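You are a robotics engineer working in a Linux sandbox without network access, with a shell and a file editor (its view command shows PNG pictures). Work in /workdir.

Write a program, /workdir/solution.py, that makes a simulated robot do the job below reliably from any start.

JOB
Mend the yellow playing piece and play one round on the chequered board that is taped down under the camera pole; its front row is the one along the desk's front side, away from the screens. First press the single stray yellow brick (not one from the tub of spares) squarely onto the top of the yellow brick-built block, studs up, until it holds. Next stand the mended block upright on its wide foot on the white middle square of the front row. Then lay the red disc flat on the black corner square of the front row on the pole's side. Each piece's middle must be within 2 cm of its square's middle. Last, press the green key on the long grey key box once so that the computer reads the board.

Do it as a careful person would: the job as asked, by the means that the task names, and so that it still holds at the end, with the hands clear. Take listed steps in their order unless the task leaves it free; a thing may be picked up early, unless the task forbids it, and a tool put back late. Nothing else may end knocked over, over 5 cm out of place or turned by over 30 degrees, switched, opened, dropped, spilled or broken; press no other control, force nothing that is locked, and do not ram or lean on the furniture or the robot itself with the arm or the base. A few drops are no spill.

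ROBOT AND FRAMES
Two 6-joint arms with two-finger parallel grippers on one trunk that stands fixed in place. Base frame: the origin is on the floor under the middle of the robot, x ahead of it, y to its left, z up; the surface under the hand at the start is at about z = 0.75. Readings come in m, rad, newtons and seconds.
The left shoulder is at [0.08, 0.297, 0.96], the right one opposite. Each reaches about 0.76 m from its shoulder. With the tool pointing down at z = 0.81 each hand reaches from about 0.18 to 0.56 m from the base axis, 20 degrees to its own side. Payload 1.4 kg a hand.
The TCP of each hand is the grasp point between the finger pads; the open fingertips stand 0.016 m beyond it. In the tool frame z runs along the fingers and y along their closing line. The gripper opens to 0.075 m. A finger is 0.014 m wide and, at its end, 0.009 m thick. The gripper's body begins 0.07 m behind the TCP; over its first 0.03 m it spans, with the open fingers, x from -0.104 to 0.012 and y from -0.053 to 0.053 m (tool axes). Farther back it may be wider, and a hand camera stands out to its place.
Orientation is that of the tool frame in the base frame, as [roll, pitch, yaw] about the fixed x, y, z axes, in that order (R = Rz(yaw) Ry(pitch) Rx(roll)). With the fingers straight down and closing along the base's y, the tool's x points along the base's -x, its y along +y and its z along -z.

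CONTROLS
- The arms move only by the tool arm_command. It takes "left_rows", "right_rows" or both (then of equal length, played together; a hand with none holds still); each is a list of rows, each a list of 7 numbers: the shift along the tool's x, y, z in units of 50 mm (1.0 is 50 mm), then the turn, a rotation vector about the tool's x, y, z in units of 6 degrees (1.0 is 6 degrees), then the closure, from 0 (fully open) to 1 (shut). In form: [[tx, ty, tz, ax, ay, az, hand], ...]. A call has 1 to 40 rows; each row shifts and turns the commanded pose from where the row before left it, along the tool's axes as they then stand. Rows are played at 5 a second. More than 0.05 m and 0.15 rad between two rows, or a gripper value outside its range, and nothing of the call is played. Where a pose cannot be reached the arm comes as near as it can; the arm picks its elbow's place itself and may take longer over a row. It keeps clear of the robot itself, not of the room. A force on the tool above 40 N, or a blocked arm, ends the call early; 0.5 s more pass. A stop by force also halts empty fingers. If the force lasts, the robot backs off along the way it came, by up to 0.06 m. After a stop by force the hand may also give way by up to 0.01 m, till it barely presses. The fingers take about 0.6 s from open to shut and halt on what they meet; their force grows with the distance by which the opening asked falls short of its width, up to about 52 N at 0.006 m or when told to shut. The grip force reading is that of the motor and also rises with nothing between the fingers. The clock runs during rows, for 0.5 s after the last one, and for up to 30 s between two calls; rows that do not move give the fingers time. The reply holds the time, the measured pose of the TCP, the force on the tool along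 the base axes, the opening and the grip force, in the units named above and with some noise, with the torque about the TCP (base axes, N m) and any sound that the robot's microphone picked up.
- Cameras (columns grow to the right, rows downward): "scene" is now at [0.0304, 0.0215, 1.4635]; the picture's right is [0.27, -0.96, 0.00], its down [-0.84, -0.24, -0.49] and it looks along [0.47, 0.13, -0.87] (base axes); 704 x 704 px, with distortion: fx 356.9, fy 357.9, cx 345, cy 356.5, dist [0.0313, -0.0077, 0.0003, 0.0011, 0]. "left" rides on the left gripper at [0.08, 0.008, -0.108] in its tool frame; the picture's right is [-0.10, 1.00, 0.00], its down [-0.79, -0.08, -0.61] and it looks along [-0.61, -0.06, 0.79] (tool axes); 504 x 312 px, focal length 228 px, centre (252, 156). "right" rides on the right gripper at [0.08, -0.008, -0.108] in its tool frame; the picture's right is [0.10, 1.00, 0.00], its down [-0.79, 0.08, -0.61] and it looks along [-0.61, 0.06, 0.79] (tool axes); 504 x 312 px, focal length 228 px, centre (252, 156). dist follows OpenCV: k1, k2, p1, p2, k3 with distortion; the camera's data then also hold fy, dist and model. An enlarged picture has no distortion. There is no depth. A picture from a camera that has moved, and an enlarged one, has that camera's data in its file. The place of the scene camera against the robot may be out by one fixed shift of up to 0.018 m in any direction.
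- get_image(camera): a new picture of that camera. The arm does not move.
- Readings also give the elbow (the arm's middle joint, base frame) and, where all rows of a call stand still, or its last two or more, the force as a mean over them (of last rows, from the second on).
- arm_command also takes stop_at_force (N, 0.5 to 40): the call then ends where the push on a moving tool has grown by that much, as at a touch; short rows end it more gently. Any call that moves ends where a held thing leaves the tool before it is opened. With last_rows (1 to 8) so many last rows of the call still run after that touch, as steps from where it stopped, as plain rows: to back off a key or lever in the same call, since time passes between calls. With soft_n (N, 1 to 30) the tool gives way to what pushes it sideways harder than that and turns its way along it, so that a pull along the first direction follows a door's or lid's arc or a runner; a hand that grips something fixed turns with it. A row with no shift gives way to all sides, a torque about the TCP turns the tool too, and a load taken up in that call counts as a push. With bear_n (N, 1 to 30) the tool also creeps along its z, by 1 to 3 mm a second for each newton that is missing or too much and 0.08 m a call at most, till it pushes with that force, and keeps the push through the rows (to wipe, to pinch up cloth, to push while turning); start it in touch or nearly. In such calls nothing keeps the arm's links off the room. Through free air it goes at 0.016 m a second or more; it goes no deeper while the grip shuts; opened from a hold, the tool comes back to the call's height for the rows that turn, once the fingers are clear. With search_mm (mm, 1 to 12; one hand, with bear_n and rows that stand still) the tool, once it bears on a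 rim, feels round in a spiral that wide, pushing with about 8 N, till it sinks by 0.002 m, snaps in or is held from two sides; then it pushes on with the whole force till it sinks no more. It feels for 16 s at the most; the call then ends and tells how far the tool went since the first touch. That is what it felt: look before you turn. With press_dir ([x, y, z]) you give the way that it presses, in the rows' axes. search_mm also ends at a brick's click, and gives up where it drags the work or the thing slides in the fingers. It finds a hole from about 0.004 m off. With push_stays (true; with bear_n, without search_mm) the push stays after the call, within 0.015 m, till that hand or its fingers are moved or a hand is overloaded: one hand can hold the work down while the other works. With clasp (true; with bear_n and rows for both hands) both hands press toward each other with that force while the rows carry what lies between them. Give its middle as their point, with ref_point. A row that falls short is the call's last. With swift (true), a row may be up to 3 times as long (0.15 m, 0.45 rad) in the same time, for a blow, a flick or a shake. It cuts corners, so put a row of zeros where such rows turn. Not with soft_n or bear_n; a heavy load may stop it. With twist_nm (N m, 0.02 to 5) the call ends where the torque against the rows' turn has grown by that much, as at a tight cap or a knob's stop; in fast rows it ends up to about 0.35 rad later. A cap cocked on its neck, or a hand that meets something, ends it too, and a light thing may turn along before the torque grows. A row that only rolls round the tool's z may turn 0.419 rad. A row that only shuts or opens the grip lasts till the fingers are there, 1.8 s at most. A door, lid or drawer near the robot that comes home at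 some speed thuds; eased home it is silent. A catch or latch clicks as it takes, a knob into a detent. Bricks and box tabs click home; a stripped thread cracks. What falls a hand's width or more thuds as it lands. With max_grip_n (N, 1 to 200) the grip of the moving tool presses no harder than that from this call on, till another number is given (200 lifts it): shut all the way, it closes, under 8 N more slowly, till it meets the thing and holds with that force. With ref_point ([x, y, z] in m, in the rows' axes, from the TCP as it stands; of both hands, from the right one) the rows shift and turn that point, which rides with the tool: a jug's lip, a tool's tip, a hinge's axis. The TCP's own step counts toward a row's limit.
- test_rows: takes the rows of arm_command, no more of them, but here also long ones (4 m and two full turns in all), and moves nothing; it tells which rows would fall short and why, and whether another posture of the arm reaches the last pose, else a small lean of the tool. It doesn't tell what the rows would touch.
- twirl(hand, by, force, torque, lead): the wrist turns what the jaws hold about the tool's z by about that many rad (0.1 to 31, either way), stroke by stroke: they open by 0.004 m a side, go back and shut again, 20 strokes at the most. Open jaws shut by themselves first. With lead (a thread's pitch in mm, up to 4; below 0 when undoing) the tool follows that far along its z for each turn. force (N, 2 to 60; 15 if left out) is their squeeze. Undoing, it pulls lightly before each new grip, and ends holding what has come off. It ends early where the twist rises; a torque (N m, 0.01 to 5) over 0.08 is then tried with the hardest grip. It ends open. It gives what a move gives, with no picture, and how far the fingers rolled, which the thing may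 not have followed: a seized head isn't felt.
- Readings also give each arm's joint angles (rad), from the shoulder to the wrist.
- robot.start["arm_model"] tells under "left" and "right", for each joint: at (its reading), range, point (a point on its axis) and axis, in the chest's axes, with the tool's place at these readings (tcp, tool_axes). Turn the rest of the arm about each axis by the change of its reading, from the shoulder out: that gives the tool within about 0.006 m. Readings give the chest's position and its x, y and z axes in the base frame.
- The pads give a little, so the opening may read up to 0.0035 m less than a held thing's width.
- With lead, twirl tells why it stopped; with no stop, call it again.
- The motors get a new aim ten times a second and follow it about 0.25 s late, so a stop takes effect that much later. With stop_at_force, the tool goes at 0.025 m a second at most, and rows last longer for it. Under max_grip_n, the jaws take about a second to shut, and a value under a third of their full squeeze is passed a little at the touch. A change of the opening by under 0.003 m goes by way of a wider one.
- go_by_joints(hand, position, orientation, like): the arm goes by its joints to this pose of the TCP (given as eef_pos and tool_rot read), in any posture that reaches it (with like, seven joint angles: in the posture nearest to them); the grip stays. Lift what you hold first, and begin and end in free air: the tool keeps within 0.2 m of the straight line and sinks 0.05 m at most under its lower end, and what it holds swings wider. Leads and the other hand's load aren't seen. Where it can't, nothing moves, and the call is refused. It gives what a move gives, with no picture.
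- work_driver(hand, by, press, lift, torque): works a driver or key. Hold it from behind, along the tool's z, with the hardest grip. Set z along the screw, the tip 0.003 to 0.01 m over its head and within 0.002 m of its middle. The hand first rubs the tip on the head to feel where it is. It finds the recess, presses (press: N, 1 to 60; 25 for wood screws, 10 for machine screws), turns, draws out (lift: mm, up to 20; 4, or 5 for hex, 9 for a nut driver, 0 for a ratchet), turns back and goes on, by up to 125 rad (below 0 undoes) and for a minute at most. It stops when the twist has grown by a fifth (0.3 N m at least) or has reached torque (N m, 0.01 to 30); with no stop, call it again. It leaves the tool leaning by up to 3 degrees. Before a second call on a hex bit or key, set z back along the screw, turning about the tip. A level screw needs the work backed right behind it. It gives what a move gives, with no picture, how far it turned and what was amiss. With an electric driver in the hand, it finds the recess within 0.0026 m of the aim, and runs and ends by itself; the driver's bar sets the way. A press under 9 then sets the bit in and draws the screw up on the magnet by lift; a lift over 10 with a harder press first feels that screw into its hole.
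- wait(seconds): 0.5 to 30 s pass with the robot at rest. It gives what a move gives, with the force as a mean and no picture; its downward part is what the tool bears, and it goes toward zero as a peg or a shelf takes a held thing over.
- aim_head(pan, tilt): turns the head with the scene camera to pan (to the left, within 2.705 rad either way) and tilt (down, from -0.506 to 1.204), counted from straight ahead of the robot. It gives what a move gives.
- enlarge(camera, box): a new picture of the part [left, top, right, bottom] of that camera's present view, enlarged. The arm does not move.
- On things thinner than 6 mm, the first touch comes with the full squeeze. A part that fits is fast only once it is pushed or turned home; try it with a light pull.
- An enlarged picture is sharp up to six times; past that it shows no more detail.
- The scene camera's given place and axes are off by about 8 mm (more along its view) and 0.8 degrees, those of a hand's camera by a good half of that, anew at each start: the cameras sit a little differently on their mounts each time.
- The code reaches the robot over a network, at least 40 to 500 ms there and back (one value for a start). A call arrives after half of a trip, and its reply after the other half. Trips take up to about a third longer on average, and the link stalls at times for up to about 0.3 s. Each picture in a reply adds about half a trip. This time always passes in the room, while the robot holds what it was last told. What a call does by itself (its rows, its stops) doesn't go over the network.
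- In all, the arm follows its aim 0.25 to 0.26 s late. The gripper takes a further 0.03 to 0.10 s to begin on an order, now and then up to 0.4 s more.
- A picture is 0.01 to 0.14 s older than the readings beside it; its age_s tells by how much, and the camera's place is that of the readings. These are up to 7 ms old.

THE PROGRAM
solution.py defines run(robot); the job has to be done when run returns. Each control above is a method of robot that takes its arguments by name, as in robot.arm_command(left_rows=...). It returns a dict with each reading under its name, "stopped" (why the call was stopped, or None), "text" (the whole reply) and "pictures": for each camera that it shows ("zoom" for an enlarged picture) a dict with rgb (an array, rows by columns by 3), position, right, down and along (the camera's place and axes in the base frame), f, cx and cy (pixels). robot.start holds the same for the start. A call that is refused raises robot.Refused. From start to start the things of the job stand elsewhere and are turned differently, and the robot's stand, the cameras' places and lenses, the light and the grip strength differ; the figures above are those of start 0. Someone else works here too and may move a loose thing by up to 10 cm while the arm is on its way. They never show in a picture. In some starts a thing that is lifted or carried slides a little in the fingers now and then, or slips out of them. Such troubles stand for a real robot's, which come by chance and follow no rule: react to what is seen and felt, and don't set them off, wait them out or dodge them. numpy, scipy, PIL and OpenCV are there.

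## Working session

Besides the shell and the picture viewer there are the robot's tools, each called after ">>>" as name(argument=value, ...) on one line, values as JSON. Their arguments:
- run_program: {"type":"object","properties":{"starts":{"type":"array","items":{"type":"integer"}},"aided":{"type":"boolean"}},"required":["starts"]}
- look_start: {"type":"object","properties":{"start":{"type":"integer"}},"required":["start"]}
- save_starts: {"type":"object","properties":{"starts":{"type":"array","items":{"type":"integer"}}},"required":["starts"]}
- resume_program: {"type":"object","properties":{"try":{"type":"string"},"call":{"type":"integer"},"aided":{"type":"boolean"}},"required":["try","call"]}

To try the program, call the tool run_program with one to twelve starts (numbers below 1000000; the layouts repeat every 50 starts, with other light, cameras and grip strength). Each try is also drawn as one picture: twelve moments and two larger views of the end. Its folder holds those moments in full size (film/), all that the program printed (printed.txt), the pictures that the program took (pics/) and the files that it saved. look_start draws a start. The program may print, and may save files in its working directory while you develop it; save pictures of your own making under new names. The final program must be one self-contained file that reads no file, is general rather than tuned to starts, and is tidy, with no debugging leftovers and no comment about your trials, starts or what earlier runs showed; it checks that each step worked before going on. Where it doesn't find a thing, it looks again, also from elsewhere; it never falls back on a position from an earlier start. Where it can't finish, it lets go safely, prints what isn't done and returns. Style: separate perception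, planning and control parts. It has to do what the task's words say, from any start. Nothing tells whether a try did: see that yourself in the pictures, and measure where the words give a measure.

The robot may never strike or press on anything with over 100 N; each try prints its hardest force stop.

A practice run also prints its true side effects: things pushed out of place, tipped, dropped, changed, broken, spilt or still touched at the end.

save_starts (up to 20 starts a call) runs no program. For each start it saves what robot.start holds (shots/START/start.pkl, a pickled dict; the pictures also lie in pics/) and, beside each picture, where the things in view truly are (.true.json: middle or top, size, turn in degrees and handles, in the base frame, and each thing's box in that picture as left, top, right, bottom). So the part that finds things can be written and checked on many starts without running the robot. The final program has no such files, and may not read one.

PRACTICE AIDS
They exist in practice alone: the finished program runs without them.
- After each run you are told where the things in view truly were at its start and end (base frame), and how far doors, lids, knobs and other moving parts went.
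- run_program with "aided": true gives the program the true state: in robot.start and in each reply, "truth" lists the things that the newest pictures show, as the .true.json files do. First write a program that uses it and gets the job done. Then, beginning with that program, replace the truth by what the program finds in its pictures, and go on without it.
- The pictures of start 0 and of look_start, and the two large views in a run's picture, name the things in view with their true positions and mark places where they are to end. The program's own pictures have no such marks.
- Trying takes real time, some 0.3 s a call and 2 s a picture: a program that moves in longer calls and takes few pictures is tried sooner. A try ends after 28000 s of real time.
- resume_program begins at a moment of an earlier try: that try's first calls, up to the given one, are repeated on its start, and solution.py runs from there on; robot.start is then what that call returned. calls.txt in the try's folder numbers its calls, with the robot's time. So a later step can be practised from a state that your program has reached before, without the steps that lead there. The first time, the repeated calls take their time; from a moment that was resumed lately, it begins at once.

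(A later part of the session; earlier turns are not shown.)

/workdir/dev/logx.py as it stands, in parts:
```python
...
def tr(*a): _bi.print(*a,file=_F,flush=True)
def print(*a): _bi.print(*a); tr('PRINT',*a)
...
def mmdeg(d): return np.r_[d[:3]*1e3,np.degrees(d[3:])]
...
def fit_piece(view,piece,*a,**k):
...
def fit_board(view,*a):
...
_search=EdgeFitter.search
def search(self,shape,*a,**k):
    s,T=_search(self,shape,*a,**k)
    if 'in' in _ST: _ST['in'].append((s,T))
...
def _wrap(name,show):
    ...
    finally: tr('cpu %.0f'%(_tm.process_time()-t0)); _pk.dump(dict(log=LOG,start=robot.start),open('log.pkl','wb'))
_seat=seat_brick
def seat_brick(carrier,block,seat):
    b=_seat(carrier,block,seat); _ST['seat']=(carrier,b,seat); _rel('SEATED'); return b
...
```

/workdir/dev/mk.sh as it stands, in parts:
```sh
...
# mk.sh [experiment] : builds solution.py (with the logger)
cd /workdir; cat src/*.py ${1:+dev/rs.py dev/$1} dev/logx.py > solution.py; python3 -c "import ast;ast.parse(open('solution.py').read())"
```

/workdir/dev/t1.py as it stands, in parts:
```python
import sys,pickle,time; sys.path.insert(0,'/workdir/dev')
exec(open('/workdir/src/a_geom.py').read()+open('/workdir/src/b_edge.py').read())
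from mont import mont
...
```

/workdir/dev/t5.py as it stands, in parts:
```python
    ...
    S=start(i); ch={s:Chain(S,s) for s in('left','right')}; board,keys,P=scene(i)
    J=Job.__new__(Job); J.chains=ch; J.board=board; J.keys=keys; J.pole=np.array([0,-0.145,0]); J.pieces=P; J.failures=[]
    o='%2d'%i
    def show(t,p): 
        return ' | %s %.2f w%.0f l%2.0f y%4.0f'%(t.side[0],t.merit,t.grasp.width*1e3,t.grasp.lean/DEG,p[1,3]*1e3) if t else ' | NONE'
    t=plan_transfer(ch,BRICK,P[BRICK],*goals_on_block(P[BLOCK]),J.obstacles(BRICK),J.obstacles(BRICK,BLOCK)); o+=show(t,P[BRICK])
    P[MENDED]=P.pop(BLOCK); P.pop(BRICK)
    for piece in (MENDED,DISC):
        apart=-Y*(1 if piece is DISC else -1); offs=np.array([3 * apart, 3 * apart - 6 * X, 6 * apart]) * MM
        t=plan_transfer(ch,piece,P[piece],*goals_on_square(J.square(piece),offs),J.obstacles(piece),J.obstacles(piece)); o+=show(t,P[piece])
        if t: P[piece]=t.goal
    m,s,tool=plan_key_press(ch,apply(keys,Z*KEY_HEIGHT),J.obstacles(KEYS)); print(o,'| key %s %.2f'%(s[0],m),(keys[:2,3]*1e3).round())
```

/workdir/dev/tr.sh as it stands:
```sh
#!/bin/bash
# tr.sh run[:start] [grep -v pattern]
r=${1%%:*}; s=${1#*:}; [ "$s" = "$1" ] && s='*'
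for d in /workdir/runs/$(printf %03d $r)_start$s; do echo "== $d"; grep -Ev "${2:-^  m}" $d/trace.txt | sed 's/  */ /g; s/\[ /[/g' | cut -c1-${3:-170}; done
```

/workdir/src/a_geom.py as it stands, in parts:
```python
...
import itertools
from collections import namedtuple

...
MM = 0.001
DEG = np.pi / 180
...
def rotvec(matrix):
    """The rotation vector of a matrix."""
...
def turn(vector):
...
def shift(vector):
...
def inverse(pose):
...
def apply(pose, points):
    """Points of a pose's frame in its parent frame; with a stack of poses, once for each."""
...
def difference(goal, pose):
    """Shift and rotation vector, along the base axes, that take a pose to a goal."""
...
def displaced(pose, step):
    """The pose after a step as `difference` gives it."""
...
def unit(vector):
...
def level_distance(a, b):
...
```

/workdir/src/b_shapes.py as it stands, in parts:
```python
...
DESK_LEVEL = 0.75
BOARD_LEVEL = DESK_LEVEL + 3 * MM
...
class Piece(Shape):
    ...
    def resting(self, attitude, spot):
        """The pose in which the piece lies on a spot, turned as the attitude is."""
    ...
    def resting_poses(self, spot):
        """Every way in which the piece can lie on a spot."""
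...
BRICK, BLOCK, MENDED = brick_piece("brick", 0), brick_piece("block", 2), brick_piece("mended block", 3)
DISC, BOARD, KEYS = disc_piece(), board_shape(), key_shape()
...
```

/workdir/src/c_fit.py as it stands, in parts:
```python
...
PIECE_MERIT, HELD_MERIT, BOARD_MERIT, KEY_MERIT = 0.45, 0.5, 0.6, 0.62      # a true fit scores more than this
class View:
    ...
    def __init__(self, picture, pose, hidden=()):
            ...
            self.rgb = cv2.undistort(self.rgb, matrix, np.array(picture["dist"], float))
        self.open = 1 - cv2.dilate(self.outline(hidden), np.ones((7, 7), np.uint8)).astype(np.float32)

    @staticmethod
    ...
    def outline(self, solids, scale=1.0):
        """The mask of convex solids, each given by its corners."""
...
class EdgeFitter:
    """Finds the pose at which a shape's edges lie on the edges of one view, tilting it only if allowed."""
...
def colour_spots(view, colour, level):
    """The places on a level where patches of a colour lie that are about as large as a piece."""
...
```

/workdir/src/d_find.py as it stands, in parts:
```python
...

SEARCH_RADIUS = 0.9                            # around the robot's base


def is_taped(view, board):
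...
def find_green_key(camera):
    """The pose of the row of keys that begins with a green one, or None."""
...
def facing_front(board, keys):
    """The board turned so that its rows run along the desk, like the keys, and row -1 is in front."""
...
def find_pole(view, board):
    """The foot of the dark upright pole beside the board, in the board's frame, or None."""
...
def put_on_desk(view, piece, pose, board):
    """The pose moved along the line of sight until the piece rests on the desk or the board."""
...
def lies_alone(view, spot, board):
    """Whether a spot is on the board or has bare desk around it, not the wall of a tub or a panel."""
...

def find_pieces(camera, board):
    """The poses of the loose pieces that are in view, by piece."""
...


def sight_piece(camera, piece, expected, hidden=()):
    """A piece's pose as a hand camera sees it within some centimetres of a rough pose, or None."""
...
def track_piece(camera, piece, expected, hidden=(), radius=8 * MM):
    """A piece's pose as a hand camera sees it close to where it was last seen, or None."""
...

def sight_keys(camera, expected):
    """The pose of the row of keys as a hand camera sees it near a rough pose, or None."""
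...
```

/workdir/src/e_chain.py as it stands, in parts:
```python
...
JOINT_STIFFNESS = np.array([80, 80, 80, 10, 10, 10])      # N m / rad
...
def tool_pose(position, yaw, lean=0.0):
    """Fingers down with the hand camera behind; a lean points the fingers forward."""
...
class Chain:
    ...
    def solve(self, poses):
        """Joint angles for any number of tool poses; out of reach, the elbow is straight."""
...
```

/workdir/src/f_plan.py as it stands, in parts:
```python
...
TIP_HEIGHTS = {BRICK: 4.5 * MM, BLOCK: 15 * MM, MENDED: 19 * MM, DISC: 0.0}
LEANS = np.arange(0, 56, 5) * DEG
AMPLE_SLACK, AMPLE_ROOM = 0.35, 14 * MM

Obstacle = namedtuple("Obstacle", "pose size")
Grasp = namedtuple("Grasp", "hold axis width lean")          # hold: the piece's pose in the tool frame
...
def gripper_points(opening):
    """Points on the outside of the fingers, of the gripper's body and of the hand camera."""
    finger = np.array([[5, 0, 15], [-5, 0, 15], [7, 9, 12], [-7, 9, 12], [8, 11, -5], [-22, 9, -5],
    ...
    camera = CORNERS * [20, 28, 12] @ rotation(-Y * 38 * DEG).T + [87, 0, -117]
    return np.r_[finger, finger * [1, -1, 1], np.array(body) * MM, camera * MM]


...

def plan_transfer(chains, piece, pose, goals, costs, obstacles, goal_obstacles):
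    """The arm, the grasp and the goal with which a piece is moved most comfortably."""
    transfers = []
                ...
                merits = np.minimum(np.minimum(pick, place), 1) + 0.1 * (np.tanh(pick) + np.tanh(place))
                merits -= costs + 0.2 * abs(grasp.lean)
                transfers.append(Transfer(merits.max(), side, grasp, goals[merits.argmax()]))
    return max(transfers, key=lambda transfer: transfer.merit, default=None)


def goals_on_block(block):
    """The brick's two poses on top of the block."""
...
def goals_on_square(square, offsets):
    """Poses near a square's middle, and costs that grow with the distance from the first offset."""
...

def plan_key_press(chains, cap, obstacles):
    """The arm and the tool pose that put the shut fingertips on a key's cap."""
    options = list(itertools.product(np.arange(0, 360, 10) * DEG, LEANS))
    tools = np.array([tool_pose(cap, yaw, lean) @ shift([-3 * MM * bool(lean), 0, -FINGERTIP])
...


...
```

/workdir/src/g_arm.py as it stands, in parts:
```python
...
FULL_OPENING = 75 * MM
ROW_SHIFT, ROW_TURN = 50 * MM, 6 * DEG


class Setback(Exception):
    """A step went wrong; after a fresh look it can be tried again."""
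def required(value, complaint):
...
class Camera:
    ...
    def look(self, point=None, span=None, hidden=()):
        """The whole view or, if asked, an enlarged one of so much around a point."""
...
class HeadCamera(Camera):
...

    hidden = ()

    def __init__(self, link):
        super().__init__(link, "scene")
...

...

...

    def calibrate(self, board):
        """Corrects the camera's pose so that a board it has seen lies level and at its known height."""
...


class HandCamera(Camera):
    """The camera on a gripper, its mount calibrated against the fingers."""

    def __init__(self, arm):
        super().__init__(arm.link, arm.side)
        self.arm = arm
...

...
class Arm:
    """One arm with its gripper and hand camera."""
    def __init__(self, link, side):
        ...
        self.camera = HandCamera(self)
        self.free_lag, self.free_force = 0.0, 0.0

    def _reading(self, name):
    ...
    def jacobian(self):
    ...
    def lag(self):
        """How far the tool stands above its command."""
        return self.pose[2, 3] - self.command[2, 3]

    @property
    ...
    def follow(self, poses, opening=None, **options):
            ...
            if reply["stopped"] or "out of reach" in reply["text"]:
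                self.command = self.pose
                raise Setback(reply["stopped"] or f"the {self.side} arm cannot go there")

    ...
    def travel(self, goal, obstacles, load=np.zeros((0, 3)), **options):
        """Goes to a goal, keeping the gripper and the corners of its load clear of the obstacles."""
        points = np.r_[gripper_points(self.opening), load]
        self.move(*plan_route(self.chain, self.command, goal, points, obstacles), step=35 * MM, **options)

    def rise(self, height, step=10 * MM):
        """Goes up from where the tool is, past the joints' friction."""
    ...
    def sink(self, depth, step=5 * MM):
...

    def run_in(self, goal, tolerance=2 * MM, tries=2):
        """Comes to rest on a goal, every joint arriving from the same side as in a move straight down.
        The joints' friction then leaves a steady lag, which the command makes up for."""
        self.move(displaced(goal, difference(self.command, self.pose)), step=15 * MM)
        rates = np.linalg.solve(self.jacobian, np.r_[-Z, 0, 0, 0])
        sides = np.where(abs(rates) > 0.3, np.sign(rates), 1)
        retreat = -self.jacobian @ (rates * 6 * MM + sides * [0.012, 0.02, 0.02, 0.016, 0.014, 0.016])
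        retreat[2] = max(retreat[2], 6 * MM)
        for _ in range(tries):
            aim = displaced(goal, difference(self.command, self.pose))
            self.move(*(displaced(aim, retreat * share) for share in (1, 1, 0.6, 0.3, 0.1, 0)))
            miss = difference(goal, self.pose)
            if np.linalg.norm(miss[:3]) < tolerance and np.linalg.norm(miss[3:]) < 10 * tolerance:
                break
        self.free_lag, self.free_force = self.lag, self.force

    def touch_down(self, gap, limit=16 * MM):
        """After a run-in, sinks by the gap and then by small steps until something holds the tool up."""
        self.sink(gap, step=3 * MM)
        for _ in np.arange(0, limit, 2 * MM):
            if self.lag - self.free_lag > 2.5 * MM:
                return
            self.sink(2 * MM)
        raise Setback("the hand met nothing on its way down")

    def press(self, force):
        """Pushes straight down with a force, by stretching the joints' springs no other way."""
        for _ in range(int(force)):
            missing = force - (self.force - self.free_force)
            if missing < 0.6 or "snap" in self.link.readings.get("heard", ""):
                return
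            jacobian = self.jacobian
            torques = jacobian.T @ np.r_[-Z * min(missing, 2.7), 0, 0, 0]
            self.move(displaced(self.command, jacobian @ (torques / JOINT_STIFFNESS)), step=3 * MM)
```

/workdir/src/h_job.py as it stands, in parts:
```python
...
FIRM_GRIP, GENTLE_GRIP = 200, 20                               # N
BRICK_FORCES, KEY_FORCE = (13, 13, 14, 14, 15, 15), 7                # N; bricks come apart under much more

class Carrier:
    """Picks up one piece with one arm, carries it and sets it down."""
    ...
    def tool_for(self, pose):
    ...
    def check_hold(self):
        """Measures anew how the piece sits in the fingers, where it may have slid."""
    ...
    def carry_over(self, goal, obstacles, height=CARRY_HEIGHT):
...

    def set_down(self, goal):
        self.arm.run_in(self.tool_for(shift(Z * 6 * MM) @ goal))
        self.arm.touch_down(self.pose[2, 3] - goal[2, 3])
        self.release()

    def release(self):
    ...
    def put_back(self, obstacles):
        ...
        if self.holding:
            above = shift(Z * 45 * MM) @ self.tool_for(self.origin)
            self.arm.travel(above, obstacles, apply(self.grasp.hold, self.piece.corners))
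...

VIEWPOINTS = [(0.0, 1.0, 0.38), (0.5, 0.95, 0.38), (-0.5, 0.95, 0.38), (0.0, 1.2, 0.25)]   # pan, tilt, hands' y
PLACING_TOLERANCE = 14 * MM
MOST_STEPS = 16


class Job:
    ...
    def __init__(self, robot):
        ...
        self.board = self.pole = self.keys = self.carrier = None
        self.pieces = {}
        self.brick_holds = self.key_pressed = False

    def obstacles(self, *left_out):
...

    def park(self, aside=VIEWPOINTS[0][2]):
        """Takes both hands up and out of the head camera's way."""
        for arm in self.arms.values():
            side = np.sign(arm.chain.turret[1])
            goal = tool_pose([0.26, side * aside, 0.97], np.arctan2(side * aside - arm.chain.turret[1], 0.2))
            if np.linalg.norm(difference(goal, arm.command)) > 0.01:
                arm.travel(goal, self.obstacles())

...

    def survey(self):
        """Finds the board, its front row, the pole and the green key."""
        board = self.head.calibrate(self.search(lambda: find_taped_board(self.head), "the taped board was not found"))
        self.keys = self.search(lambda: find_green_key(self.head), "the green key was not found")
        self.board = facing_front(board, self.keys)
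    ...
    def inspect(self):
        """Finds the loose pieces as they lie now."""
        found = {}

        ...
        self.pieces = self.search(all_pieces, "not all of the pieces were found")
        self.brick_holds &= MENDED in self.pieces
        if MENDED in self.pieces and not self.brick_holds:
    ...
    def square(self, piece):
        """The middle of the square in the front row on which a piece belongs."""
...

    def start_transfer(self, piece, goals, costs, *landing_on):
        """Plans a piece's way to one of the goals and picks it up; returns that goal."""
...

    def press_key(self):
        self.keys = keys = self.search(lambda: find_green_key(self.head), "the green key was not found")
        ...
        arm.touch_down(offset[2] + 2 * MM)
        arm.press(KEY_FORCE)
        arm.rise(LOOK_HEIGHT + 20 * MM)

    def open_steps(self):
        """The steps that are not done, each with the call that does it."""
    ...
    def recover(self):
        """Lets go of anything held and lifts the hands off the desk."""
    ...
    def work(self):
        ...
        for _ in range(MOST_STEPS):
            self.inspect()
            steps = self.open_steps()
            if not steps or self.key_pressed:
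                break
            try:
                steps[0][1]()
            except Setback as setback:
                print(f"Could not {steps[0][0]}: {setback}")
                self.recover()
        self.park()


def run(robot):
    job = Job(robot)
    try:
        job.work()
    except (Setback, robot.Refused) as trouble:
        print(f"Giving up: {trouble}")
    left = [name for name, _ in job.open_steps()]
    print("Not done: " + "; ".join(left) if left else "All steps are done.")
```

```bash
cd /workdir; dev/tr.sh 22:3 "gauge_hold edges\|xx" 130 | grep -v "gauge_hold edges" | sed -n 18,85p
```

```text
 p9 find_pieces e74 o0.94 up1.0 DISC 0.90 [281.9 -214.6 758.9 -0. -0. 0. ]
find_pieces block [259.9 186.3 750. -0. 0. 95.1]; brick [315.8 218. 750. 0. 0. 90. ]; disc [285. -217.3 750. -0. 0. 0. ]
plan_transfer left m1.18 w16 lean0 goal [259.9 186.3 778.8 -0. 0. 95.1]
 m21 l travel<pick_up t32 [317. 219.1 832.4] lag [-1.2 -1.1 -1.9] F1.6 op29.7 
 p11 sight_piece e127 o0.92 up1.0 BRICK 0.75 [324.4 230.6 751.9 2.4 -3.5 89.2]
 m24 l pick_up<start_transfer t34 [319.7 229.4 828.2] lag [3.5 0.4 4.1] F-1.5 op29.7 
 m25 l run_in<pick_up t35 [327.3 227. 791.5] lag [-1.5 2.5 -1.2] F1.7 op29.7 
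 m26 l run_in<pick_up t38 [322. 230.5 787. ] lag [-1.2 1.2 -2. ] F1.8 op29.7 
 m27 l run_in<pick_up t40 [322.8 229.6 785.5] lag [-1.7 0.8 -1.3] F1.8 op29.7 
 p12 track_piece e127 o0.91 up1.0 BRICK 0.76 [323. 229.1 751.5 2.7 -2.2 89.5]
 m29 l run_in<pick_up t41 [320. 229.6 785.3] lag [-0. -1.4 -0.7] F0.7 op29.7 
 m30 l run_in<pick_up t43 [322.7 224.1 786.8] lag [-1.1 1.9 -1.7] F1.9 op29.7 
 m31 l run_in<pick_up t46 [321.8 228.7 785.4] lag [-1.2 0.6 -1.2] F1.4 op29.7 
 p13 track_piece e133 o0.90 up1.0 BRICK 0.77 [323. 229.4 751.6 2.7 -2. 89.4]
 m33 l sink<pick_up t47 [322.1 228.5 773.2] lag [-1.5 0.8 -2.4] F1.9 op29.7 
 p14 track_piece e126 o0.91 up1.0 BRICK 0.75 [322.7 228.6 751.2 2.4 -1.7 89.4]
 m35 l sink<pick_up t49 [321.4 228.4 771.5] lag [-0.8 0.9 -2.2] F2.2 op29.7 
 m36 l set_opening<pick_up t50 [320.9 228.7 771.1] lag [-0.3 0.6 -1.8] F2.4 op14.2 
 m37 l rise<pick_up t52 [318.4 229.9 806.2] lag [2.5 -1.2 4.9] F-2.7 op14.2 
gauge_hold [2. -0.4 -21.2 0. -0.7 -180. ]
 m39 l travel<carry_over t55 [262.9 180.5 825.3] lag [-1.9 -2.4 -0.3] F1.5 op14.2 
gauge_hold [1.9 -0.4 -21.1 -0. -0.5 -180. ]
 p18 sight_piece e195 o0.94 up1.0 BLOCK 0.66 [268.7 195.8 752.2 1.3 -2.1 94.2]
 m43 l mend<work t58 [264.5 197.1 821.2] lag [2. -1.1 0.9] F-0.8 op14.2 
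 p19 track_piece e259 o0.93 up1.0 BLOCK 0.72 [269.5 197.9 751.7 1.5 -2. 94.3]
 m45 l run_in<seat_brick t60 [271. 196.2 808.7] lag [-1.1 1. -2.2] F2.1 op14.2 
 m46 l run_in<seat_brick t62 [268.2 198.5 804.5] lag [-1.4 0.8 -1.1] F2.0 op14.2 
 m47 l run_in<seat_brick t64 [268.2 197.5 805.9] lag [-1.8 1.6 -1.4] F1.6 op14.2 
 m48 l run_in<seat_brick t66 [267.4 199.3 804. ] lag [-1.3 0.6 0.2] F1.8 op14.2 
gauge_hold [0.9 -0.4 -19.9 -0. 0.5 180. ]
 p21 track_piece e221 o0.91 up1.0 BLOCK 0.68 [267.7 195.8 751. 0.5 -1.1 93.8]
 m51 l run_in<seat_brick t68 [265.1 198.9 802.5] lag [0.7 -1.8 1.4] F-0.4 op14.2 
 m52 l run_in<seat_brick t70 [269.9 194. 806.2] lag [-2.2 0.6 -1.1] F1.8 op14.2 
 m53 l run_in<seat_brick t72 [266.8 196.4 804.4] lag [-2. 0.7 -1.8] F1.8 op14.2 
 m54 l run_in<seat_brick t75 [266. 197. 803.7] lag [-1. 0.1 -1.8] F2.1 op14.2 
gauge_hold [2.1 -0.1 -21.3 0. -0.8 -180. ]
 p23 track_piece e245 o0.92 up1.0 BLOCK 0.70 [267.6 196. 750.9 1.5 -0.9 94. ]
 m57 l sink<seat_brick t77 [267. 196.9 799.9] lag [-2. 0.2 -4.6] F4.9 op14.2 
 p24 track_piece e249 o0.92 up1.0 BLOCK 0.71 [267.9 196.2 750.7 0.4 -0.9 93.9]
 m59 l rise<seat_brick t79 [265.2 199.3 811.1] lag [1.8 -2.4 3.8] F-3.1 op14.2 
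 m60 l run_in<seat_brick t80 [267.2 196.7 808.4] lag [1.6 -1.5 0.2] F1.3 op14.2 
 m61 l run_in<seat_brick t82 [270.6 195.1 807.6] lag [-2. 1.1 -2.5] F1.4 op14.2 
 m62 l run_in<seat_brick t85 [266. 198.3 804.5] lag [-1. 0.4 -2.2] F1.3 op14.2 
 m63 l run_in<seat_brick t87 [267.7 197.5 804.8] lag [-1.7 0.6 -2.2] F2.3 op14.2 
gauge_hold [2.3 -0.4 -21.6 -0. -0.8 180. ]
 p26 track_piece e230 o0.91 up1.0 BLOCK 0.68 [266.8 198.8 751.1 2.3 -0.3 93.9]
 m66 l run_in<seat_brick t89 [264.7 200.3 802.6] lag [0.4 -1.1 0.8] F-0.1 op14.2 
 m67 l run_in<seat_brick t91 [269.8 197.4 808. ] lag [-2.5 0.1 -1.7] F1.9 op14.2 
 m68 l run_in<seat_brick t93 [265.8 198.1 805.4] lag [-1.5 0.6 -1.6] F2.3 op14.2 
 m69 l run_in<seat_brick t95 [267.7 198.8 805.4] lag [-2.4 0.4 -1.4] F1.9 op14.2 
gauge_hold [2.3 -0.4 -21.7 -0. -0.7 180. ]
 p28 track_piece e233 o0.91 up1.0 BLOCK 0.69 [266.5 198.4 751. 1.2 -0.4 93.5]
 m72 l run_in<seat_brick t98 [264.4 201.2 803.4] lag [-0.4 -1.5 0.8] F-0.7 op14.2 
 m73 l run_in<seat_brick t100 [267.6 197.6 808.8] lag [-1.6 0.3 -2.4] F1.6 op14.2 
 m74 l run_in<seat_brick t102 [266.7 199.8 805.2] lag [-1.9 -0.2 -1.9] F2.1 op14.2 
gauge_hold [2.3 -0.4 -21.6 -0. -0.7 180. ]
 p30 track_piece e242 o0.92 up1.0 BLOCK 0.70 [266.5 198.2 751.2 2.1 -1. 93.6]
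 m77 l run_in<seat_brick t104 [265.4 198.3 805.3] lag [-1.5 -0.3 -1.5] F1.6 op14.2 
 m78 l run_in<seat_brick t106 [265.7 198.2 805.8] lag [-1.5 -0.2 -1.7] F1.6 op14.2 
gauge_hold [2.5 -0.5 -21.9 0. -0.9 -180. ]
 p32 track_piece e243 o0.92 up1.0 BLOCK 0.70 [266.7 198.2 751.2 1.5 -0.8 93.6]
 m81 l sink<seat_brick t109 [266. 197.5 800.6] lag [-1.8 0.5 -4.3] F3.9 op14.2 
 p33 track_piece e230 o0.91 up1.0 BLOCK 0.68 [266.8 198. 751.1 1. -0.9 93.5]
 m83 l rise<seat_brick t110 [262.9 200.6 813.5] lag [3.1 -3.1 2.1] F-2.8 op14.2 
 m84 l run_in<seat_brick t112 [271.5 196.1 811.1] lag [-2.1 0. -3.2] F1.8 op14.2 
 m85 l run_in<seat_brick t114 [266.8 199.4 804.9] lag [-2.7 -0.1 -2.2] F2.3 op14.2 
 m86 l run_in<seat_brick t116 [265.3 198.9 805.6] lag [-1.7 0.2 -2. ] F1.5 op14.2 
 m87 l run_in<seat_brick t118 [266.4 199.3 806.2] lag [-1.9 0.2 -2.4] F2.0 op14.2 
```

```bash
cd /workdir; dev/tr.sh 22:3 "gauge_hold edges\|xx" 130 | tail -12; dev/tr.sh 22:3 "^ p" 130 | tail -50 | head -8; python3 dev/w.py 22:2 5,7,8,12,16,20 3 0.7 n full
```

```text
 m590 l sink<touch_down t798 [315.7 237.4 781.1] lag [-2. -2.6 -1.9] F1.7 op14.4 
 m591 l sink<touch_down t799 [316.5 236.8 779.4] lag [-2.8 -2. -2.2] F1.8 op14.4 
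 m592 l sink<touch_down t800 [316.4 236.9 777.1] lag [-2.7 -2.1 -1.9] F2.3 op14.4 
 m593 l sink<touch_down t801 [316.7 236.6 775.4] lag [-3. -1.8 -2.2] F2.0 op14.4 
 m594 l sink<touch_down t802 [316. 236.9 773.7] lag [-2.3 -2.1 -2.5] F2.1 op14.4 
 m595 l sink<touch_down t804 [316.5 237. 771.2] lag [-2.8 -2.2 -2. ] F1.9 op14.4 
 m596 l sink<touch_down t805 [316.7 236.7 770.7] lag [-3. -1.9 -3.5] F5.4 op14.4 
 m597 l sink<touch_down t806 [316.8 236.9 770.8] lag [-3.1 -2.1 -5.6] F6.2 op14.4 
 m598 l set_opening<release t807 [315.3 237.5 769. ] lag [-1.6 -2.7 -3.8] F6.9 op22.4 stopped in row 2 (left hand): the force on t
PRINT Giving up: stopped in row 2 (left hand): the force on the tool passed its limit at 40 N (the readings are from after the sto
PRINT Not done: press the brick onto the block; stand the block on its square; lay the disc on its square; press the green key
cpu 78
 m550 l run_in<seat_brick t745 [241.9 242. 805.3] lag [-4.3 -1.4 -1.4] F1.4 op14.4 
 m551 l run_in<seat_brick t747 [241.8 241.4 805. ] lag [-4.2 -1.1 -1.8] F2.4 op14.4 
gauge_hold [1.6 -0.4 -21.5 -0. -0.6 180. ]
 m554 l run_in<seat_brick t749 [234.4 246.1 802.1] lag [-0.8 -3.2 1.2] F-1.4 op14.4 
 m555 l run_in<seat_brick t752 [240.9 241.8 807.9] lag [-3.9 -1. -1.5] F2.2 op14.4 
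 m556 l run_in<seat_brick t754 [237. 244.3 803.8] lag [-3.1 -1.3 -0.2] F1.9 op14.4 
 m557 l run_in<seat_brick t756 [237.4 244.9 805. ] lag [-2.6 -2.2 -0. ] F1.6 op14.4 
gauge_hold [1.5 -0.4 -21.3 -0. -0.5 180. ]
```

View /workdir/dev/m1.png

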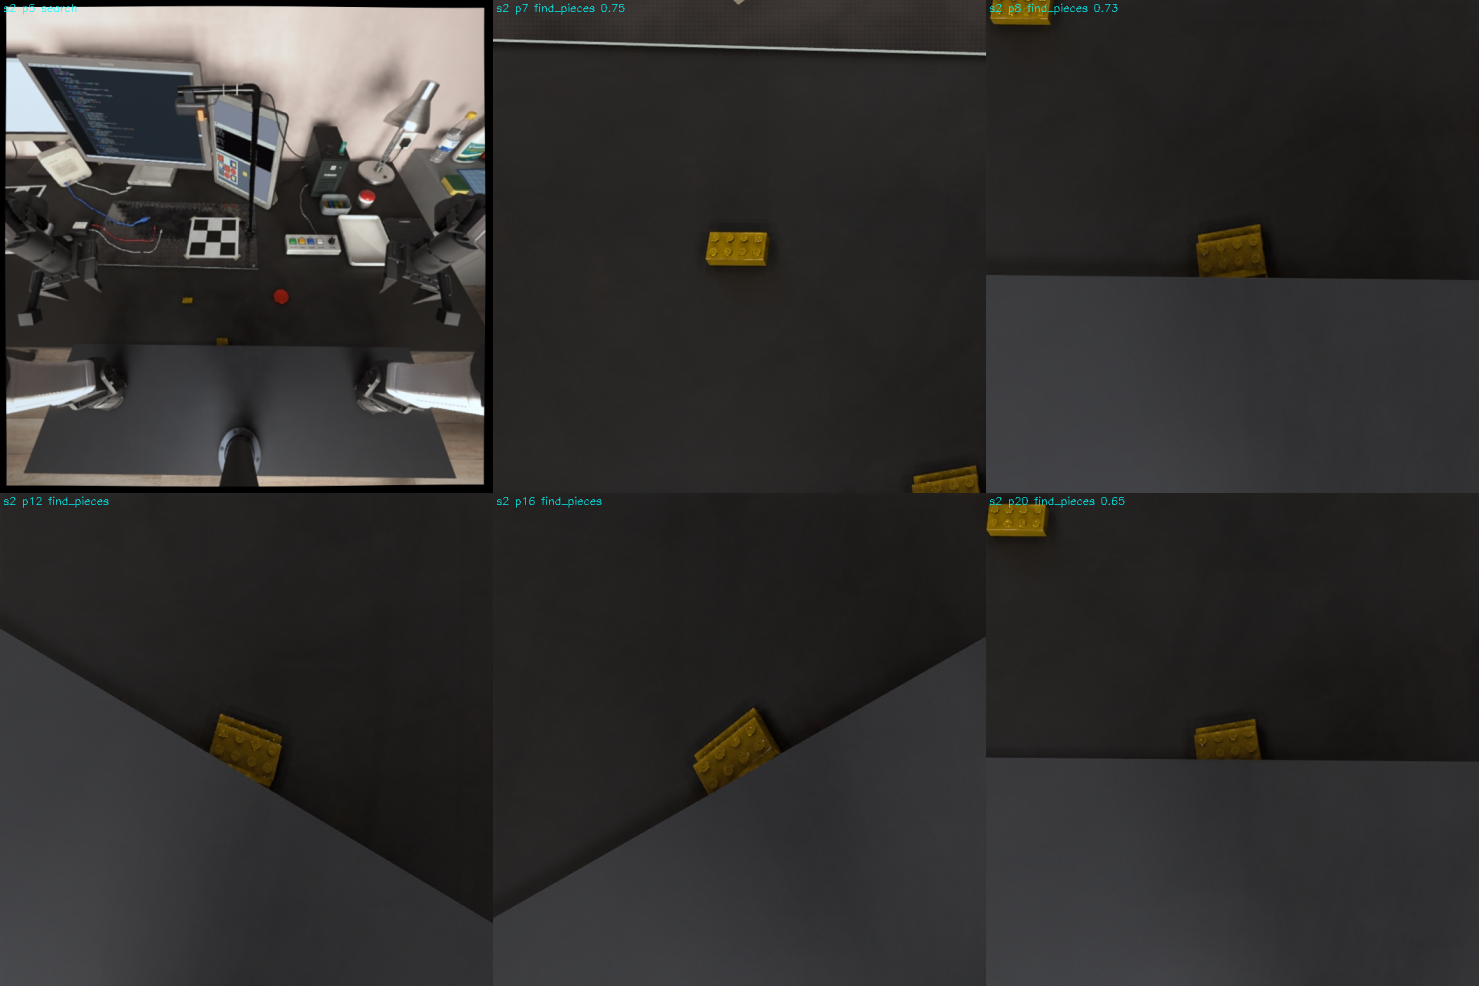

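```bash
cd /workdir; cat > dev/sub.py <<'E'
def sub(f,a,b):
    f='/workdir/'+f; s=open(f).read(); assert s.count(a)==1,(f,a[:60],s.count(a)); open(f,'w').write(s.replace(a,b))
def between(f,a,b,new):
    f='/workdir/'+f; s=open(f).read(); assert s.count(a)==1,(f,a,s.count(a)); i=s.index(a); j=s.index(b,i+1) if b else len(s); open(f,'w').write(s[:i]+new+s[j:])
E
python3 - <<'E'
exec(open('/workdir/dev/sub.py').read())
# ---- perception
sub('src/d_find.py','''SEARCH_RADIUS = 0.9                            # around the robot's base
''','''SEARCH_RADIUS = 0.9                            # around the robot's base
BLIND_STRIP = 0.205                            # nearer than this, the robot's foot hides things from the head
''')
between('src/d_find.py','def find_pieces(','    found = {}','''def in_plain_sight(view, spot, board):
    return spot[0] > BLIND_STRIP and np.hypot(*spot[:2]) < SEARCH_RADIUS and lies_alone(view, spot, board)


def in_blind_strip(view, spot, board):
    return spot[0] < BLIND_STRIP + 40 * MM and level_distance(spot, view.origin) < 0.3


def find_pieces(camera, board, wanted):
    """The poses of the loose pieces, by piece, at the spots in view that are wanted."""
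    whole, fits = camera.look(), []
    for colour, pieces in (("yellow", (BRICK, BLOCK, MENDED)), ("red", (DISC,))):
        for spot in colour_spots(whole, colour, DESK_LEVEL + 10 * MM):
            if wanted(whole, spot, board):
                view = camera.look(spot, 0.12)
                for piece in pieces:
                    guesses = piece.resting_poses(spot - Z * 10 * MM)
                    pose, evidence = fit_piece(view, piece, guesses, 30 * MM, camera.tilt_error)
                    if pose is not None and abs(apply(pose, piece.corners)[:, 2].min() - DESK_LEVEL) < 35 * MM:
                        fits.append((evidence, piece, put_on_desk(view, piece, pose, board)))
''')
sub('src/d_find.py','''def sight_keys(''','''def gauge_seat(camera, brick, block, seat):
    """The block's pose and how far off its seat the brick is that rests on it, or None.

    Depth is the least sure part of a fit, so it is taken from the fact that the two touch.
    """
    view = camera.look(apply(block, MENDED.middle), MENDED.span + 8 * MM)
    score, brick = EdgeFitter(view).search(BRICK, [brick], 2 * MM)
    view.hide(BRICK.placed(brick))
    block, _ = fit_piece(view, BLOCK, [block], 8 * MM, tilt=3 * DEG, depth=4 * MM)
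    if block is None or score < HELD_MERIT:
        return None
    placed, eye = inverse(block @ seat) @ brick, apply(inverse(block @ seat), view.origin)
    offset = placed[:3, 3] - eye * placed[2, 3] / eye[2]
    return block, np.r_[offset[:2], placed[2, 3], rotvec(placed[:3, :3])]


def sight_keys(''')
sub('src/c_fit.py','''        self.open = 1 - cv2.dilate(self.outline(hidden), np.ones((7, 7), np.uint8)).astype(np.float32)
''','''        self.open = np.ones(self.rgb.shape[:2], np.float32)
        self.hide(hidden)

    def hide(self, solids):
        self.open = self.open * (1 - cv2.dilate(self.outline(solids), np.ones((7, 7), np.uint8)))
''')
# ---- planning
sub('src/f_plan.py','LEANS = np.arange(0, 56, 5) * DEG','LEANS = np.arange(-30, 56, 5) * DEG')
sub('src/f_plan.py','''    """Points on the outside of the fingers, of the gripper's body and of the hand camera."""''','''    """Points on the outside of the fingers, the gripper's body and the hand camera, and on its line of sight."""''')
sub('src/f_plan.py','''    return np.r_[finger, finger * [1, -1, 1], np.array(body) * MM, camera * MM]''','''    sight = np.linspace([25, 0, -34], [80, 0, -108], 6)
    return np.r_[finger, finger * [1, -1, 1], np.r_[body, camera, sight] * MM]''')
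sub('src/f_plan.py','''def plan_transfer(chains, piece, pose, goals, costs, obstacles, goal_obstacles):
    """The arm, the grasp and the goal with which a piece is moved most comfortably."""''','''def plan_transfer(chains, piece, pose, goals, costs, obstacles, goal_obstacles, tried):
    """The arm, the grasp and the goal with which a piece is moved most comfortably.

    Of two that are about as good, it is the one less like the transfers that were tried before.
    """''')
sub('src/f_plan.py','''                merits -= costs + 0.2 * abs(grasp.lean)
''','''                repeats = sum(old.side == side and old.grasp.hold[1, :3] @ grasp.hold[1, :3] > 0.8 for old in tried)
                merits -= costs + 0.2 * abs(grasp.lean) + 0.1 * min(repeats, 3)
''')
sub('src/f_plan.py','''def plan_key_press(''','''def goals_on_desk(piece, spots):
    """Upright poses on free spots, and costs that favour the spots easiest to work at."""
    options = list(itertools.product(spots, np.arange(0, 360, 30) * DEG))
    goals = np.array([piece.resting(turn(Z * yaw), spot) for spot, yaw in options])
    return goals, np.array([3 * level_distance(spot, EASY_SPOT) for spot, _ in options])


def plan_key_press(''')
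sub('src/f_plan.py','''AMPLE_SLACK, AMPLE_ROOM = 0.35, 14 * MM
''','''AMPLE_SLACK, AMPLE_ROOM = 0.35, 14 * MM
EASY_SPOT = (0.32, 0.1)
''')
sub('src/f_plan.py','''    options = list(itertools.product(np.arange(0, 360, 10) * DEG, LEANS))''','''    options = list(itertools.product(np.arange(0, 360, 10) * DEG, LEANS[LEANS >= 0]))''')
# ---- arm
sub('src/g_arm.py','''    hidden = ()

''','''    hidden, tilt_error = (), 0.0

''')
sub('src/g_arm.py','''    """The camera on a gripper, its mount calibrated against the fingers."""
''','''    """The camera on a gripper, its mount calibrated against the fingers."""

    tilt_error = 4 * DEG
''')
sub('src/g_arm.py','''        self.free_lag, self.free_force = 0.0, 0.0
''','''        self.run_lag, self.free_force = None, 0.0
''')
sub('src/g_arm.py','''        """How far the tool stands above its command."""
        return self.pose[2, 3] - self.command[2, 3]
''','''        """The step from the tool to its command."""
        return difference(self.command, self.pose)
''')
sub('src/g_arm.py','''                self.command = self.pose
                raise''','''                self.command, self.run_lag = self.pose, None
                raise''')
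sub('src/g_arm.py','''        points = np.r_[gripper_points(self.opening), load]
''','''        points, self.run_lag = np.r_[gripper_points(self.opening), load], None
''')
between('src/g_arm.py','    def run_in(',None,'''    def run_in(self, goal, tolerance=2 * MM, tries=2):
        """Comes to rest on a goal, every joint arriving from the same side as in a move straight down.
        The joints' friction then leaves a steady lag, which the command makes up for."""
        gain = 0.55
        if self.run_lag is None:
            self.move(displaced(shift(Z * 4 * MM) @ goal, self.lag), step=15 * MM)
            self.run_lag, gain = self.lag, 1.0
        rates = np.linalg.solve(self.jacobian, np.r_[-Z, 0, 0, 0])
        sides = np.where(abs(rates) > 0.3, np.sign(rates), 1)
        retreat = -self.jacobian @ (rates * 6 * MM + sides * DEAD_BANDS)
        retreat[2] = max(retreat[2], 10 * MM)
        for _ in range(tries):
            aim = displaced(goal, self.run_lag)
            self.move(*(displaced(aim, retreat * share) for share in (1, 1, 0.6, 0.3, 0.1, 0)))
            self.run_lag, gain = self.run_lag + gain * (self.lag - self.run_lag), 0.55
            miss = difference(goal, self.pose)
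            if np.hypot(*miss[:2]) < tolerance and abs(miss[2]) < 2 * MM and np.linalg.norm(miss[3:]) < 1 * DEG:
                break
        self.free_force = self.force

    def touch_down(self, gap, limit=16 * MM):
        """After a run-in, sinks by the gap and then by small steps until something holds the tool up.
        It then takes back the part of the command that only presses."""
        self.sink(gap, step=3 * MM)
        for _ in np.arange(0, limit, 2 * MM):
            excess = self.run_lag[2] - self.lag[2]
            if excess > 2.5 * MM:
                return self.sink(-excess)
            self.sink(2 * MM)
        raise Setback("the hand met nothing on its way down")

    def press(self, force, rate, sound):
        """Pushes straight down, by so many newtons a call, until a force is reached or a sound is heard.
        The joints' springs are stretched no other way. Returns whether the sound was heard."""
        for _ in range(int(force / rate) + 3):
            missing = force - (self.force - self.free_force)
            if missing < 1:
                break
            torques = self.jacobian.T @ np.r_[-Z * min(missing, rate), 0, 0, 0]
            self.move(displaced(self.command, self.jacobian @ (torques / JOINT_STIFFNESS)), step=10 * MM)
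            if sound in self.link.readings.get("heard", ""):
                return True
        return False
''')
sub('src/g_arm.py','''ROW_SHIFT, ROW_TURN = 50 * MM, 6 * DEG
''','''ROW_SHIFT, ROW_TURN = 50 * MM, 6 * DEG
DEAD_BANDS = np.array([0.012, 0.02, 0.02, 0.016, 0.014, 0.016])      # rad that a command turns before its joint does
''')
# ---- job
between('src/h_job.py','def seat_brick(','VIEWPOINTS =','''class Mender:
    """Sets the held brick on the block's studs and presses it home."""

    HOVER, TOLERANCE = 3 * MM, 0.8 * MM

    def __init__(self, carrier, block, seat):
        self.carrier, self.arm, self.block, self.seat = carrier, carrier.arm, block, seat
        self.correction = np.zeros(6)

    def over_seat(self, height):
        return self.carrier.tool_for(displaced(shift(Z * height), self.correction), self.block @ self.seat)

    def track_block(self, height=0.0):
        seen = track_piece(self.arm.camera, BLOCK, shift(Z * height) @ self.block, BRICK.placed(self.carrier.pose),
                           8 * MM + height)
        return required(seen, "the block is not where it was")

    def approach(self, obstacles):
        """Carries the brick to just beyond the block, where it hides less of it, and then over it."""
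        beyond = -unit(self.over_seat(0)[:3, 0] * [1, 1, 0]) * 10 * MM
        self.carrier.carry_over(shift(beyond) @ self.block @ self.seat, obstacles, 25 * MM)
        seen = sight_piece(self.arm.camera, BLOCK, self.block, BRICK.placed(self.carrier.pose))
        self.block = required(seen, "the block is not where it was")
        self.arm.run_in(self.over_seat(12 * MM))
        self.carrier.check_hold()
        self.block = self.track_block()

    def seat_brick(self):
        """Lowers the brick onto the block, again and again, until it lands squarely on the studs."""
        for attempt in range(10):
            self.arm.run_in(self.over_seat(self.HOVER), 0.7 * MM, 3)
            self.block = self.track_block()
            gap = (inverse(self.block @ self.seat) @ self.carrier.pose)[2, 3]
            if level_distance(self.over_seat(gap)[:3, 3], self.arm.pose[:3, 3]) > 1.2 * MM:
                continue
            self.arm.sink(gap + 3.5 * MM, step=2 * MM)
            seen = gauge_seat(self.arm.camera, self.carrier.pose, self.block, self.seat)
            self.block, offset = required(seen, "the block is not in sight")
            self.correction -= 0.5 * np.clip(offset, -0.03, 0.03) * [1, 1, 0, 0, 0, 1]
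            slack = 1 + attempt / 15
            if np.hypot(*offset[:2]) < slack * self.TOLERANCE and abs(offset[5]) < slack * 1.5 * DEG:
                return
            self.arm.rise(8 * MM, step=5 * MM)
            self.carrier.check_hold()
            self.block = self.track_block()
        raise Setback("the brick does not sit on the studs")

    def brick_holds(self):
        """Lifts the brick a little and looks whether the block comes along."""
        self.arm.rise(13 * MM, step=5 * MM)
        self.carrier.check_hold()
        seen = self.track_block(6 * MM)
        if (inverse(seen @ self.seat) @ self.carrier.pose)[2, 3] < 2 * MM:
            return True
        self.block = seen
        return False

    def press_home(self):
        for force in BRICK_FORCES:
            self.seat_brick()
            seated = self.arm.command
            self.arm.press(force, force, "snap")
            self.arm.move(seated, step=10 * MM)
            if self.brick_holds():
                return self.carrier.set_down(self.block @ self.seat)
        raise Setback("the brick does not hold")


''')
sub('src/h_job.py','''        return self.carrier.tool_for(displaced(shift(Z * height), self.correction), self.block @ self.seat)''','''        return self.carrier.tool_for(self.block @ self.seat @ displaced(shift(Z * height), self.correction))''')
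sub('src/h_job.py','BRICK_FORCES, KEY_FORCE = (13, 13, 14, 14, 15, 15), 7 ','BRICK_FORCES, KEY_FORCE = (14, 14, 14, 15, 15, 16), 7 ')
between('src/h_job.py','VIEWPOINTS =','PLACING_TOL','''VIEWPOINTS = [(0.0, 1.0, 0.38), (0.5, 0.95, 0.38), (-0.5, 0.95, 0.38), (0.0, 1.2, 0.25)]   # pan, tilt, hands' y
STRIP_VIEWPOINTS = [("left", 0.2), ("left", 0.04), ("right", -0.2), ("right", -0.04)]      # arm, hand's y
FAIR_MERIT = 0.5                               # of a plan that needs no piece to be moved aside first
''')
between('src/h_job.py','    def search(','    def survey(','''    def head_views(self, viewpoints=VIEWPOINTS):
        for pan, tilt, aside in viewpoints:
            self.park(aside)
            self.head.aim(pan, tilt)
            yield self.head

    def strip_views(self):
        """Has the hand cameras look along the robot's foot."""
        for side, y in STRIP_VIEWPOINTS:
            self.park(leaving=side)
            self.arms[side].travel(tool_pose([0.26, y, 0.88], -np.sign(y) * np.pi / 2), self.obstacles(),
                                   opening=FULL_OPENING)
            yield self.arms[side].camera

    def search(self, find, complaint):
        """What `find` gives from the first of the head's viewpoints at which it gives anything."""
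        finds = (find(camera) for camera in self.head_views())
        return required(next((found for found in finds if found is not None), None), complaint)

''')
between('src/h_job.py','        board = self.head.calibrate(','        self.brick_holds &=','''        board = self.head.calibrate(self.search(find_taped_board, "the taped board was not found"))
        self.keys = self.search(find_green_key, "the green key was not found")
        self.board = facing_front(board, self.keys)
        self.pole = self.search(lambda camera: find_pole(camera.look(), self.board), "the pole was not found")

    def inspect(self):
        """Finds the loose pieces as they lie now, from as many viewpoints as it takes."""
        found = {}
        for camera in itertools.chain(self.head_views(VIEWPOINTS[:1]), self.strip_views(),
                                      self.head_views(VIEWPOINTS[1:])):
            seen = find_pieces(camera, self.board, in_plain_sight if camera is self.head else in_blind_strip)
            found = {**seen, **found}
            whole = [pieces for pieces in ((BRICK, BLOCK, DISC), (MENDED, DISC)) if found.keys() >= set(pieces)]
            if whole:
                self.pieces = {piece: found[piece] for piece in whole[0]}
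                break
        else:
            raise Setback("not all of the pieces were found")
''')
sub('src/h_job.py','''    def park(self, aside=VIEWPOINTS[0][2]):
        """Takes both hands up and out of the head camera's way."""
        for arm in self.arms.values():
            side = np.sign(arm.chain.turret[1])
            goal = tool_pose([0.26, side * aside, 0.97], np.arctan2(side * aside - arm.chain.turret[1], 0.2))
            if np.linalg.norm(difference(goal, arm.command)) > 0.01:
''','''    def park(self, aside=VIEWPOINTS[0][2], leaving=None):
        """Takes the hands up and out of the head camera's way."""
        for arm in self.arms.values():
            y = np.sign(arm.chain.turret[1]) * aside
            goal = tool_pose([0.26, y, 0.97], np.arctan2(y - arm.chain.turret[1], 0.2))
            if arm.side != leaving and np.linalg.norm(difference(goal, arm.command)) > 0.01:
''')
between('src/h_job.py','    def start_transfer(','    def press_key(','''    def plan(self, piece, goals, costs, *landing_on):
        return plan_transfer(self.chains, piece, self.pieces[piece], goals, costs, self.obstacles(piece),
                             self.obstacles(piece, *landing_on), self.tried[piece])

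    def pick_up(self, piece, plan):
        required(plan, f"the {piece.name} is out of reach")
        self.tried[piece].append(plan)
        self.park(leaving=plan.side)
        self.carrier = Carrier(self.arms[plan.side], piece, plan.grasp)
        self.carrier.pick_up(self.pieces[piece], self.obstacles())
        return self.carrier

    def free_spots(self, piece):
        """Spots in front of the board that are well away from the other pieces."""
        spots = apply(self.board, list(itertools.product(np.arange(-0.32, -0.17, 0.035), np.arange(-0.3, 0.16, 0.05),
                                                         [DESK_LEVEL - BOARD_LEVEL])))
        others = [pose[:3, 3] for other, pose in self.pieces.items() if other is not piece]
        return [spot for spot in spots if all(level_distance(spot, other) > 0.1 for other in others)]

    def make_room(self, plan, *pieces):
        """Where a plan is poor, moves the most cramped of the pieces to a free spot. Returns whether it did."""
        if plan is not None and plan.merit > FAIR_MERIT:
            return False
        moves = [(self.plan(piece, *goals_on_desk(piece, self.free_spots(piece))), piece)
                 for piece in pieces if piece not in self.moved_aside]
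        moves = [(move, piece) for move, piece in moves if move is not None and move.merit > -0.2]
        if not moves:
            return False
        move, piece = min(moves, key=lambda option: self.pieces[option[1]][0, 3])
        carrier = self.pick_up(piece, move)
        carrier.carry_over(move.goal, self.obstacles(piece))
        carrier.set_down(move.goal, 20 * MM)
        self.moved_aside.add(piece)
        return True

    def mend(self):
        block = self.pieces[BLOCK]
        plan = self.plan(BRICK, *goals_on_block(block), BLOCK)
        if not self.make_room(plan, BLOCK, BRICK):
            mender = Mender(self.pick_up(BRICK, plan), block, inverse(block) @ plan.goal)
            mender.approach(self.obstacles(BRICK))
            mender.press_home()
            self.brick_holds = True

    def place(self, piece):
        apart = np.sign(self.pole[1]) * Y * (1 if piece is DISC else -1)
        offsets = np.array([3 * apart, 3 * apart - 6 * X, 6 * apart]) * MM
        plan = self.plan(piece, *goals_on_square(self.square(piece), offsets))
        if self.make_room(plan, piece):
            return
        carrier, on_board, board = self.pick_up(piece, plan), inverse(self.board) @ plan.goal, self.board
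        carrier.carry_over(plan.goal, self.obstacles(piece))
        for spread in (15 * MM, 4 * MM):
            merit, board = fit_board(carrier.arm.camera.look(hidden=piece.placed(carrier.pose)), board, spread)
            if merit < BOARD_MERIT:
                raise Setback("the hand camera does not see the board")
            carrier.arm.move(carrier.tool_for(shift(Z * 25 * MM) @ board @ on_board))
        carrier.check_hold()
        carrier.set_down(board @ on_board)

''')
sub('src/h_job.py','''        self.pieces = {}
''','''        self.pieces, self.tried, self.moved_aside = {}, defaultdict(list), set()
''')
sub('src/a_geom.py','from collections import namedtuple','from collections import defaultdict, namedtuple')
sub('src/h_job.py','''    def set_down(self, goal):
        self.arm.run_in(self.tool_for(shift(Z * 6 * MM) @ goal))
        self.arm.touch_down(self.pose[2, 3] - goal[2, 3])
''','''    def set_down(self, goal, doubt=0.0):
        """Sets the piece down at a goal whose height may be off by `doubt`."""
        self.arm.run_in(self.tool_for(shift(Z * (6 * MM + doubt)) @ goal))
        self.arm.touch_down(self.pose[2, 3] - goal[2, 3] - doubt, 16 * MM + 2 * doubt)
''')
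between('src/h_job.py','            above = shift(Z * 45','\n\nclass Mender','''            self.arm.travel(shift(Z * 45 * MM) @ self.tool_for(self.origin), obstacles,
                            apply(self.grasp.hold, self.piece.corners))
            self.set_down(self.origin, 20 * MM)
        else:
            self.release()
''')
sub('src/h_job.py','self.search(lambda: find_green_key(self.head), ','self.search(find_green_key, ')
sub('src/h_job.py','''        arm.press(KEY_FORCE)
''','''        arm.press(KEY_FORCE, 2.5, "click")
''')
sub('src/h_job.py','''            self.inspect()
            steps = self.open_steps()
            if not steps or self.key_pressed:
                break
            try:
                steps[0][1]()
            except Setback as setback:
                print(f"Could not {steps[0][0]}: {setback}")
                self.recover()
''','''            try:
                self.recover()
                self.inspect()
                steps = self.open_steps()
                if not steps or self.key_pressed:
                    break
                steps[0][1]()
            except Setback as setback:
                print(f"Setback: {setback}")
        self.recover()
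''')
between('dev/logx.py','_seat=seat_brick',None,'''_wrap('gauge_seat',lambda r:mmdeg(r[1]))
_press=Arm.press
def press(self,*a):
    m=_sys._getframe(1).f_locals.get('self'); r=_press(self,*a)
    if isinstance(m,Mender):
        tr('LOADED w%.0f F%.1f/%.1f'%(m.carrier.grasp.width*1e3,self.force,self.free_force),'corr',mmdeg(m.correction),'SNAP' if r else ''); gauge_seat(self.camera,m.carrier.pose,m.block,m.seat)
    return r
Arm.press=press
''')
sub('dev/t5.py','J.failures=[]','J.tried=defaultdict(list)')
between('dev/t5.py','    t=plan_transfer(ch,BRICK','    P[MENDED]','''    t=J.plan(BRICK,*goals_on_block(P[BLOCK]),BLOCK); o+=show(t,P[BRICK]); low=t is None or t.merit<0.9
    if low: o+=' [stage'+show(J.plan(BLOCK,*goals_on_desk(BLOCK,J.free_spots(BLOCK))),P[BLOCK])+']'
''')
sub('dev/t5.py','''t=plan_transfer(ch,piece,P[piece],*goals_on_square(J.square(piece),offs),J.obstacles(piece),J.obstacles(piece)); o+=show(t,P[piece])''','''t=J.plan(piece,*goals_on_square(J.square(piece),offs)); o+=show(t,P[piece])
        if t is None or t.merit<0.9: low=True; o+=' [stage'+show(J.plan(piece,*goals_on_desk(piece,J.free_spots(piece))),P[piece])+']' ''')
sub('dev/t5.py',"print(o,'| key %s %.2f'%(s[0],m),(keys[:2,3]*1e3).round())","low and print(o)")
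sub('dev/t5.py',"' | %s %.2f w%.0f l%2.0f y%4.0f'%(t.side[0],t.merit,t.grasp.width*1e3,t.grasp.lean/DEG,p[1,3]*1e3)","' | %s %.2f w%.0f l%.0f'%(t.side[0],t.merit,t.grasp.width*1e3,t.grasp.lean/DEG)")
E
time python3 dev/t5.py; dev/mk.sh
```

```text
 2 | l 0.85 w32 l-30 [stage | l 0.54 w32 l-30] | l 0.56 w32 l-30 [stage | l 0.52 w32 l-30] | l 1.08 w49 l25
11 | l 1.10 w32 l20 | r 0.51 w16 l50 [stage | l 0.82 w16 l0] | r 1.00 w49 l40
13 | l 1.15 w16 l-10 | r 1.01 w16 l45 | l 0.71 w49 l45 [stage | r 1.00 w49 l-30]
19 | l 1.16 w16 l0 | l 1.02 w16 l20 | l 0.56 w49 l-30 [stage | r 0.94 w49 l-30]
23 | l 1.19 w16 l0 | l 1.03 w16 l40 | l 0.70 w49 l40 [stage | r 1.00 w49 l0]
24 | l 1.10 w32 l20 | l 0.37 w32 l50 [stage | l 0.99 w32 l0] | r 1.00 w49 l40
27 | l 0.89 w32 l-30 [stage | l 1.07 w32 l-20] | l 1.15 w16 l-5 | l 1.18 w49 l0
32 | l 1.10 w32 l20 | r 0.52 w32 l50 [stage | l 1.00 w32 l0] | r 1.01 w49 l40
34 | l -0.12 w32 l-20 [stage | NONE] | NONE [stage | NONE] | l 1.11 w49 l20
real	1m58.208s
user	1m57.874s
sys	0m0.176s
```

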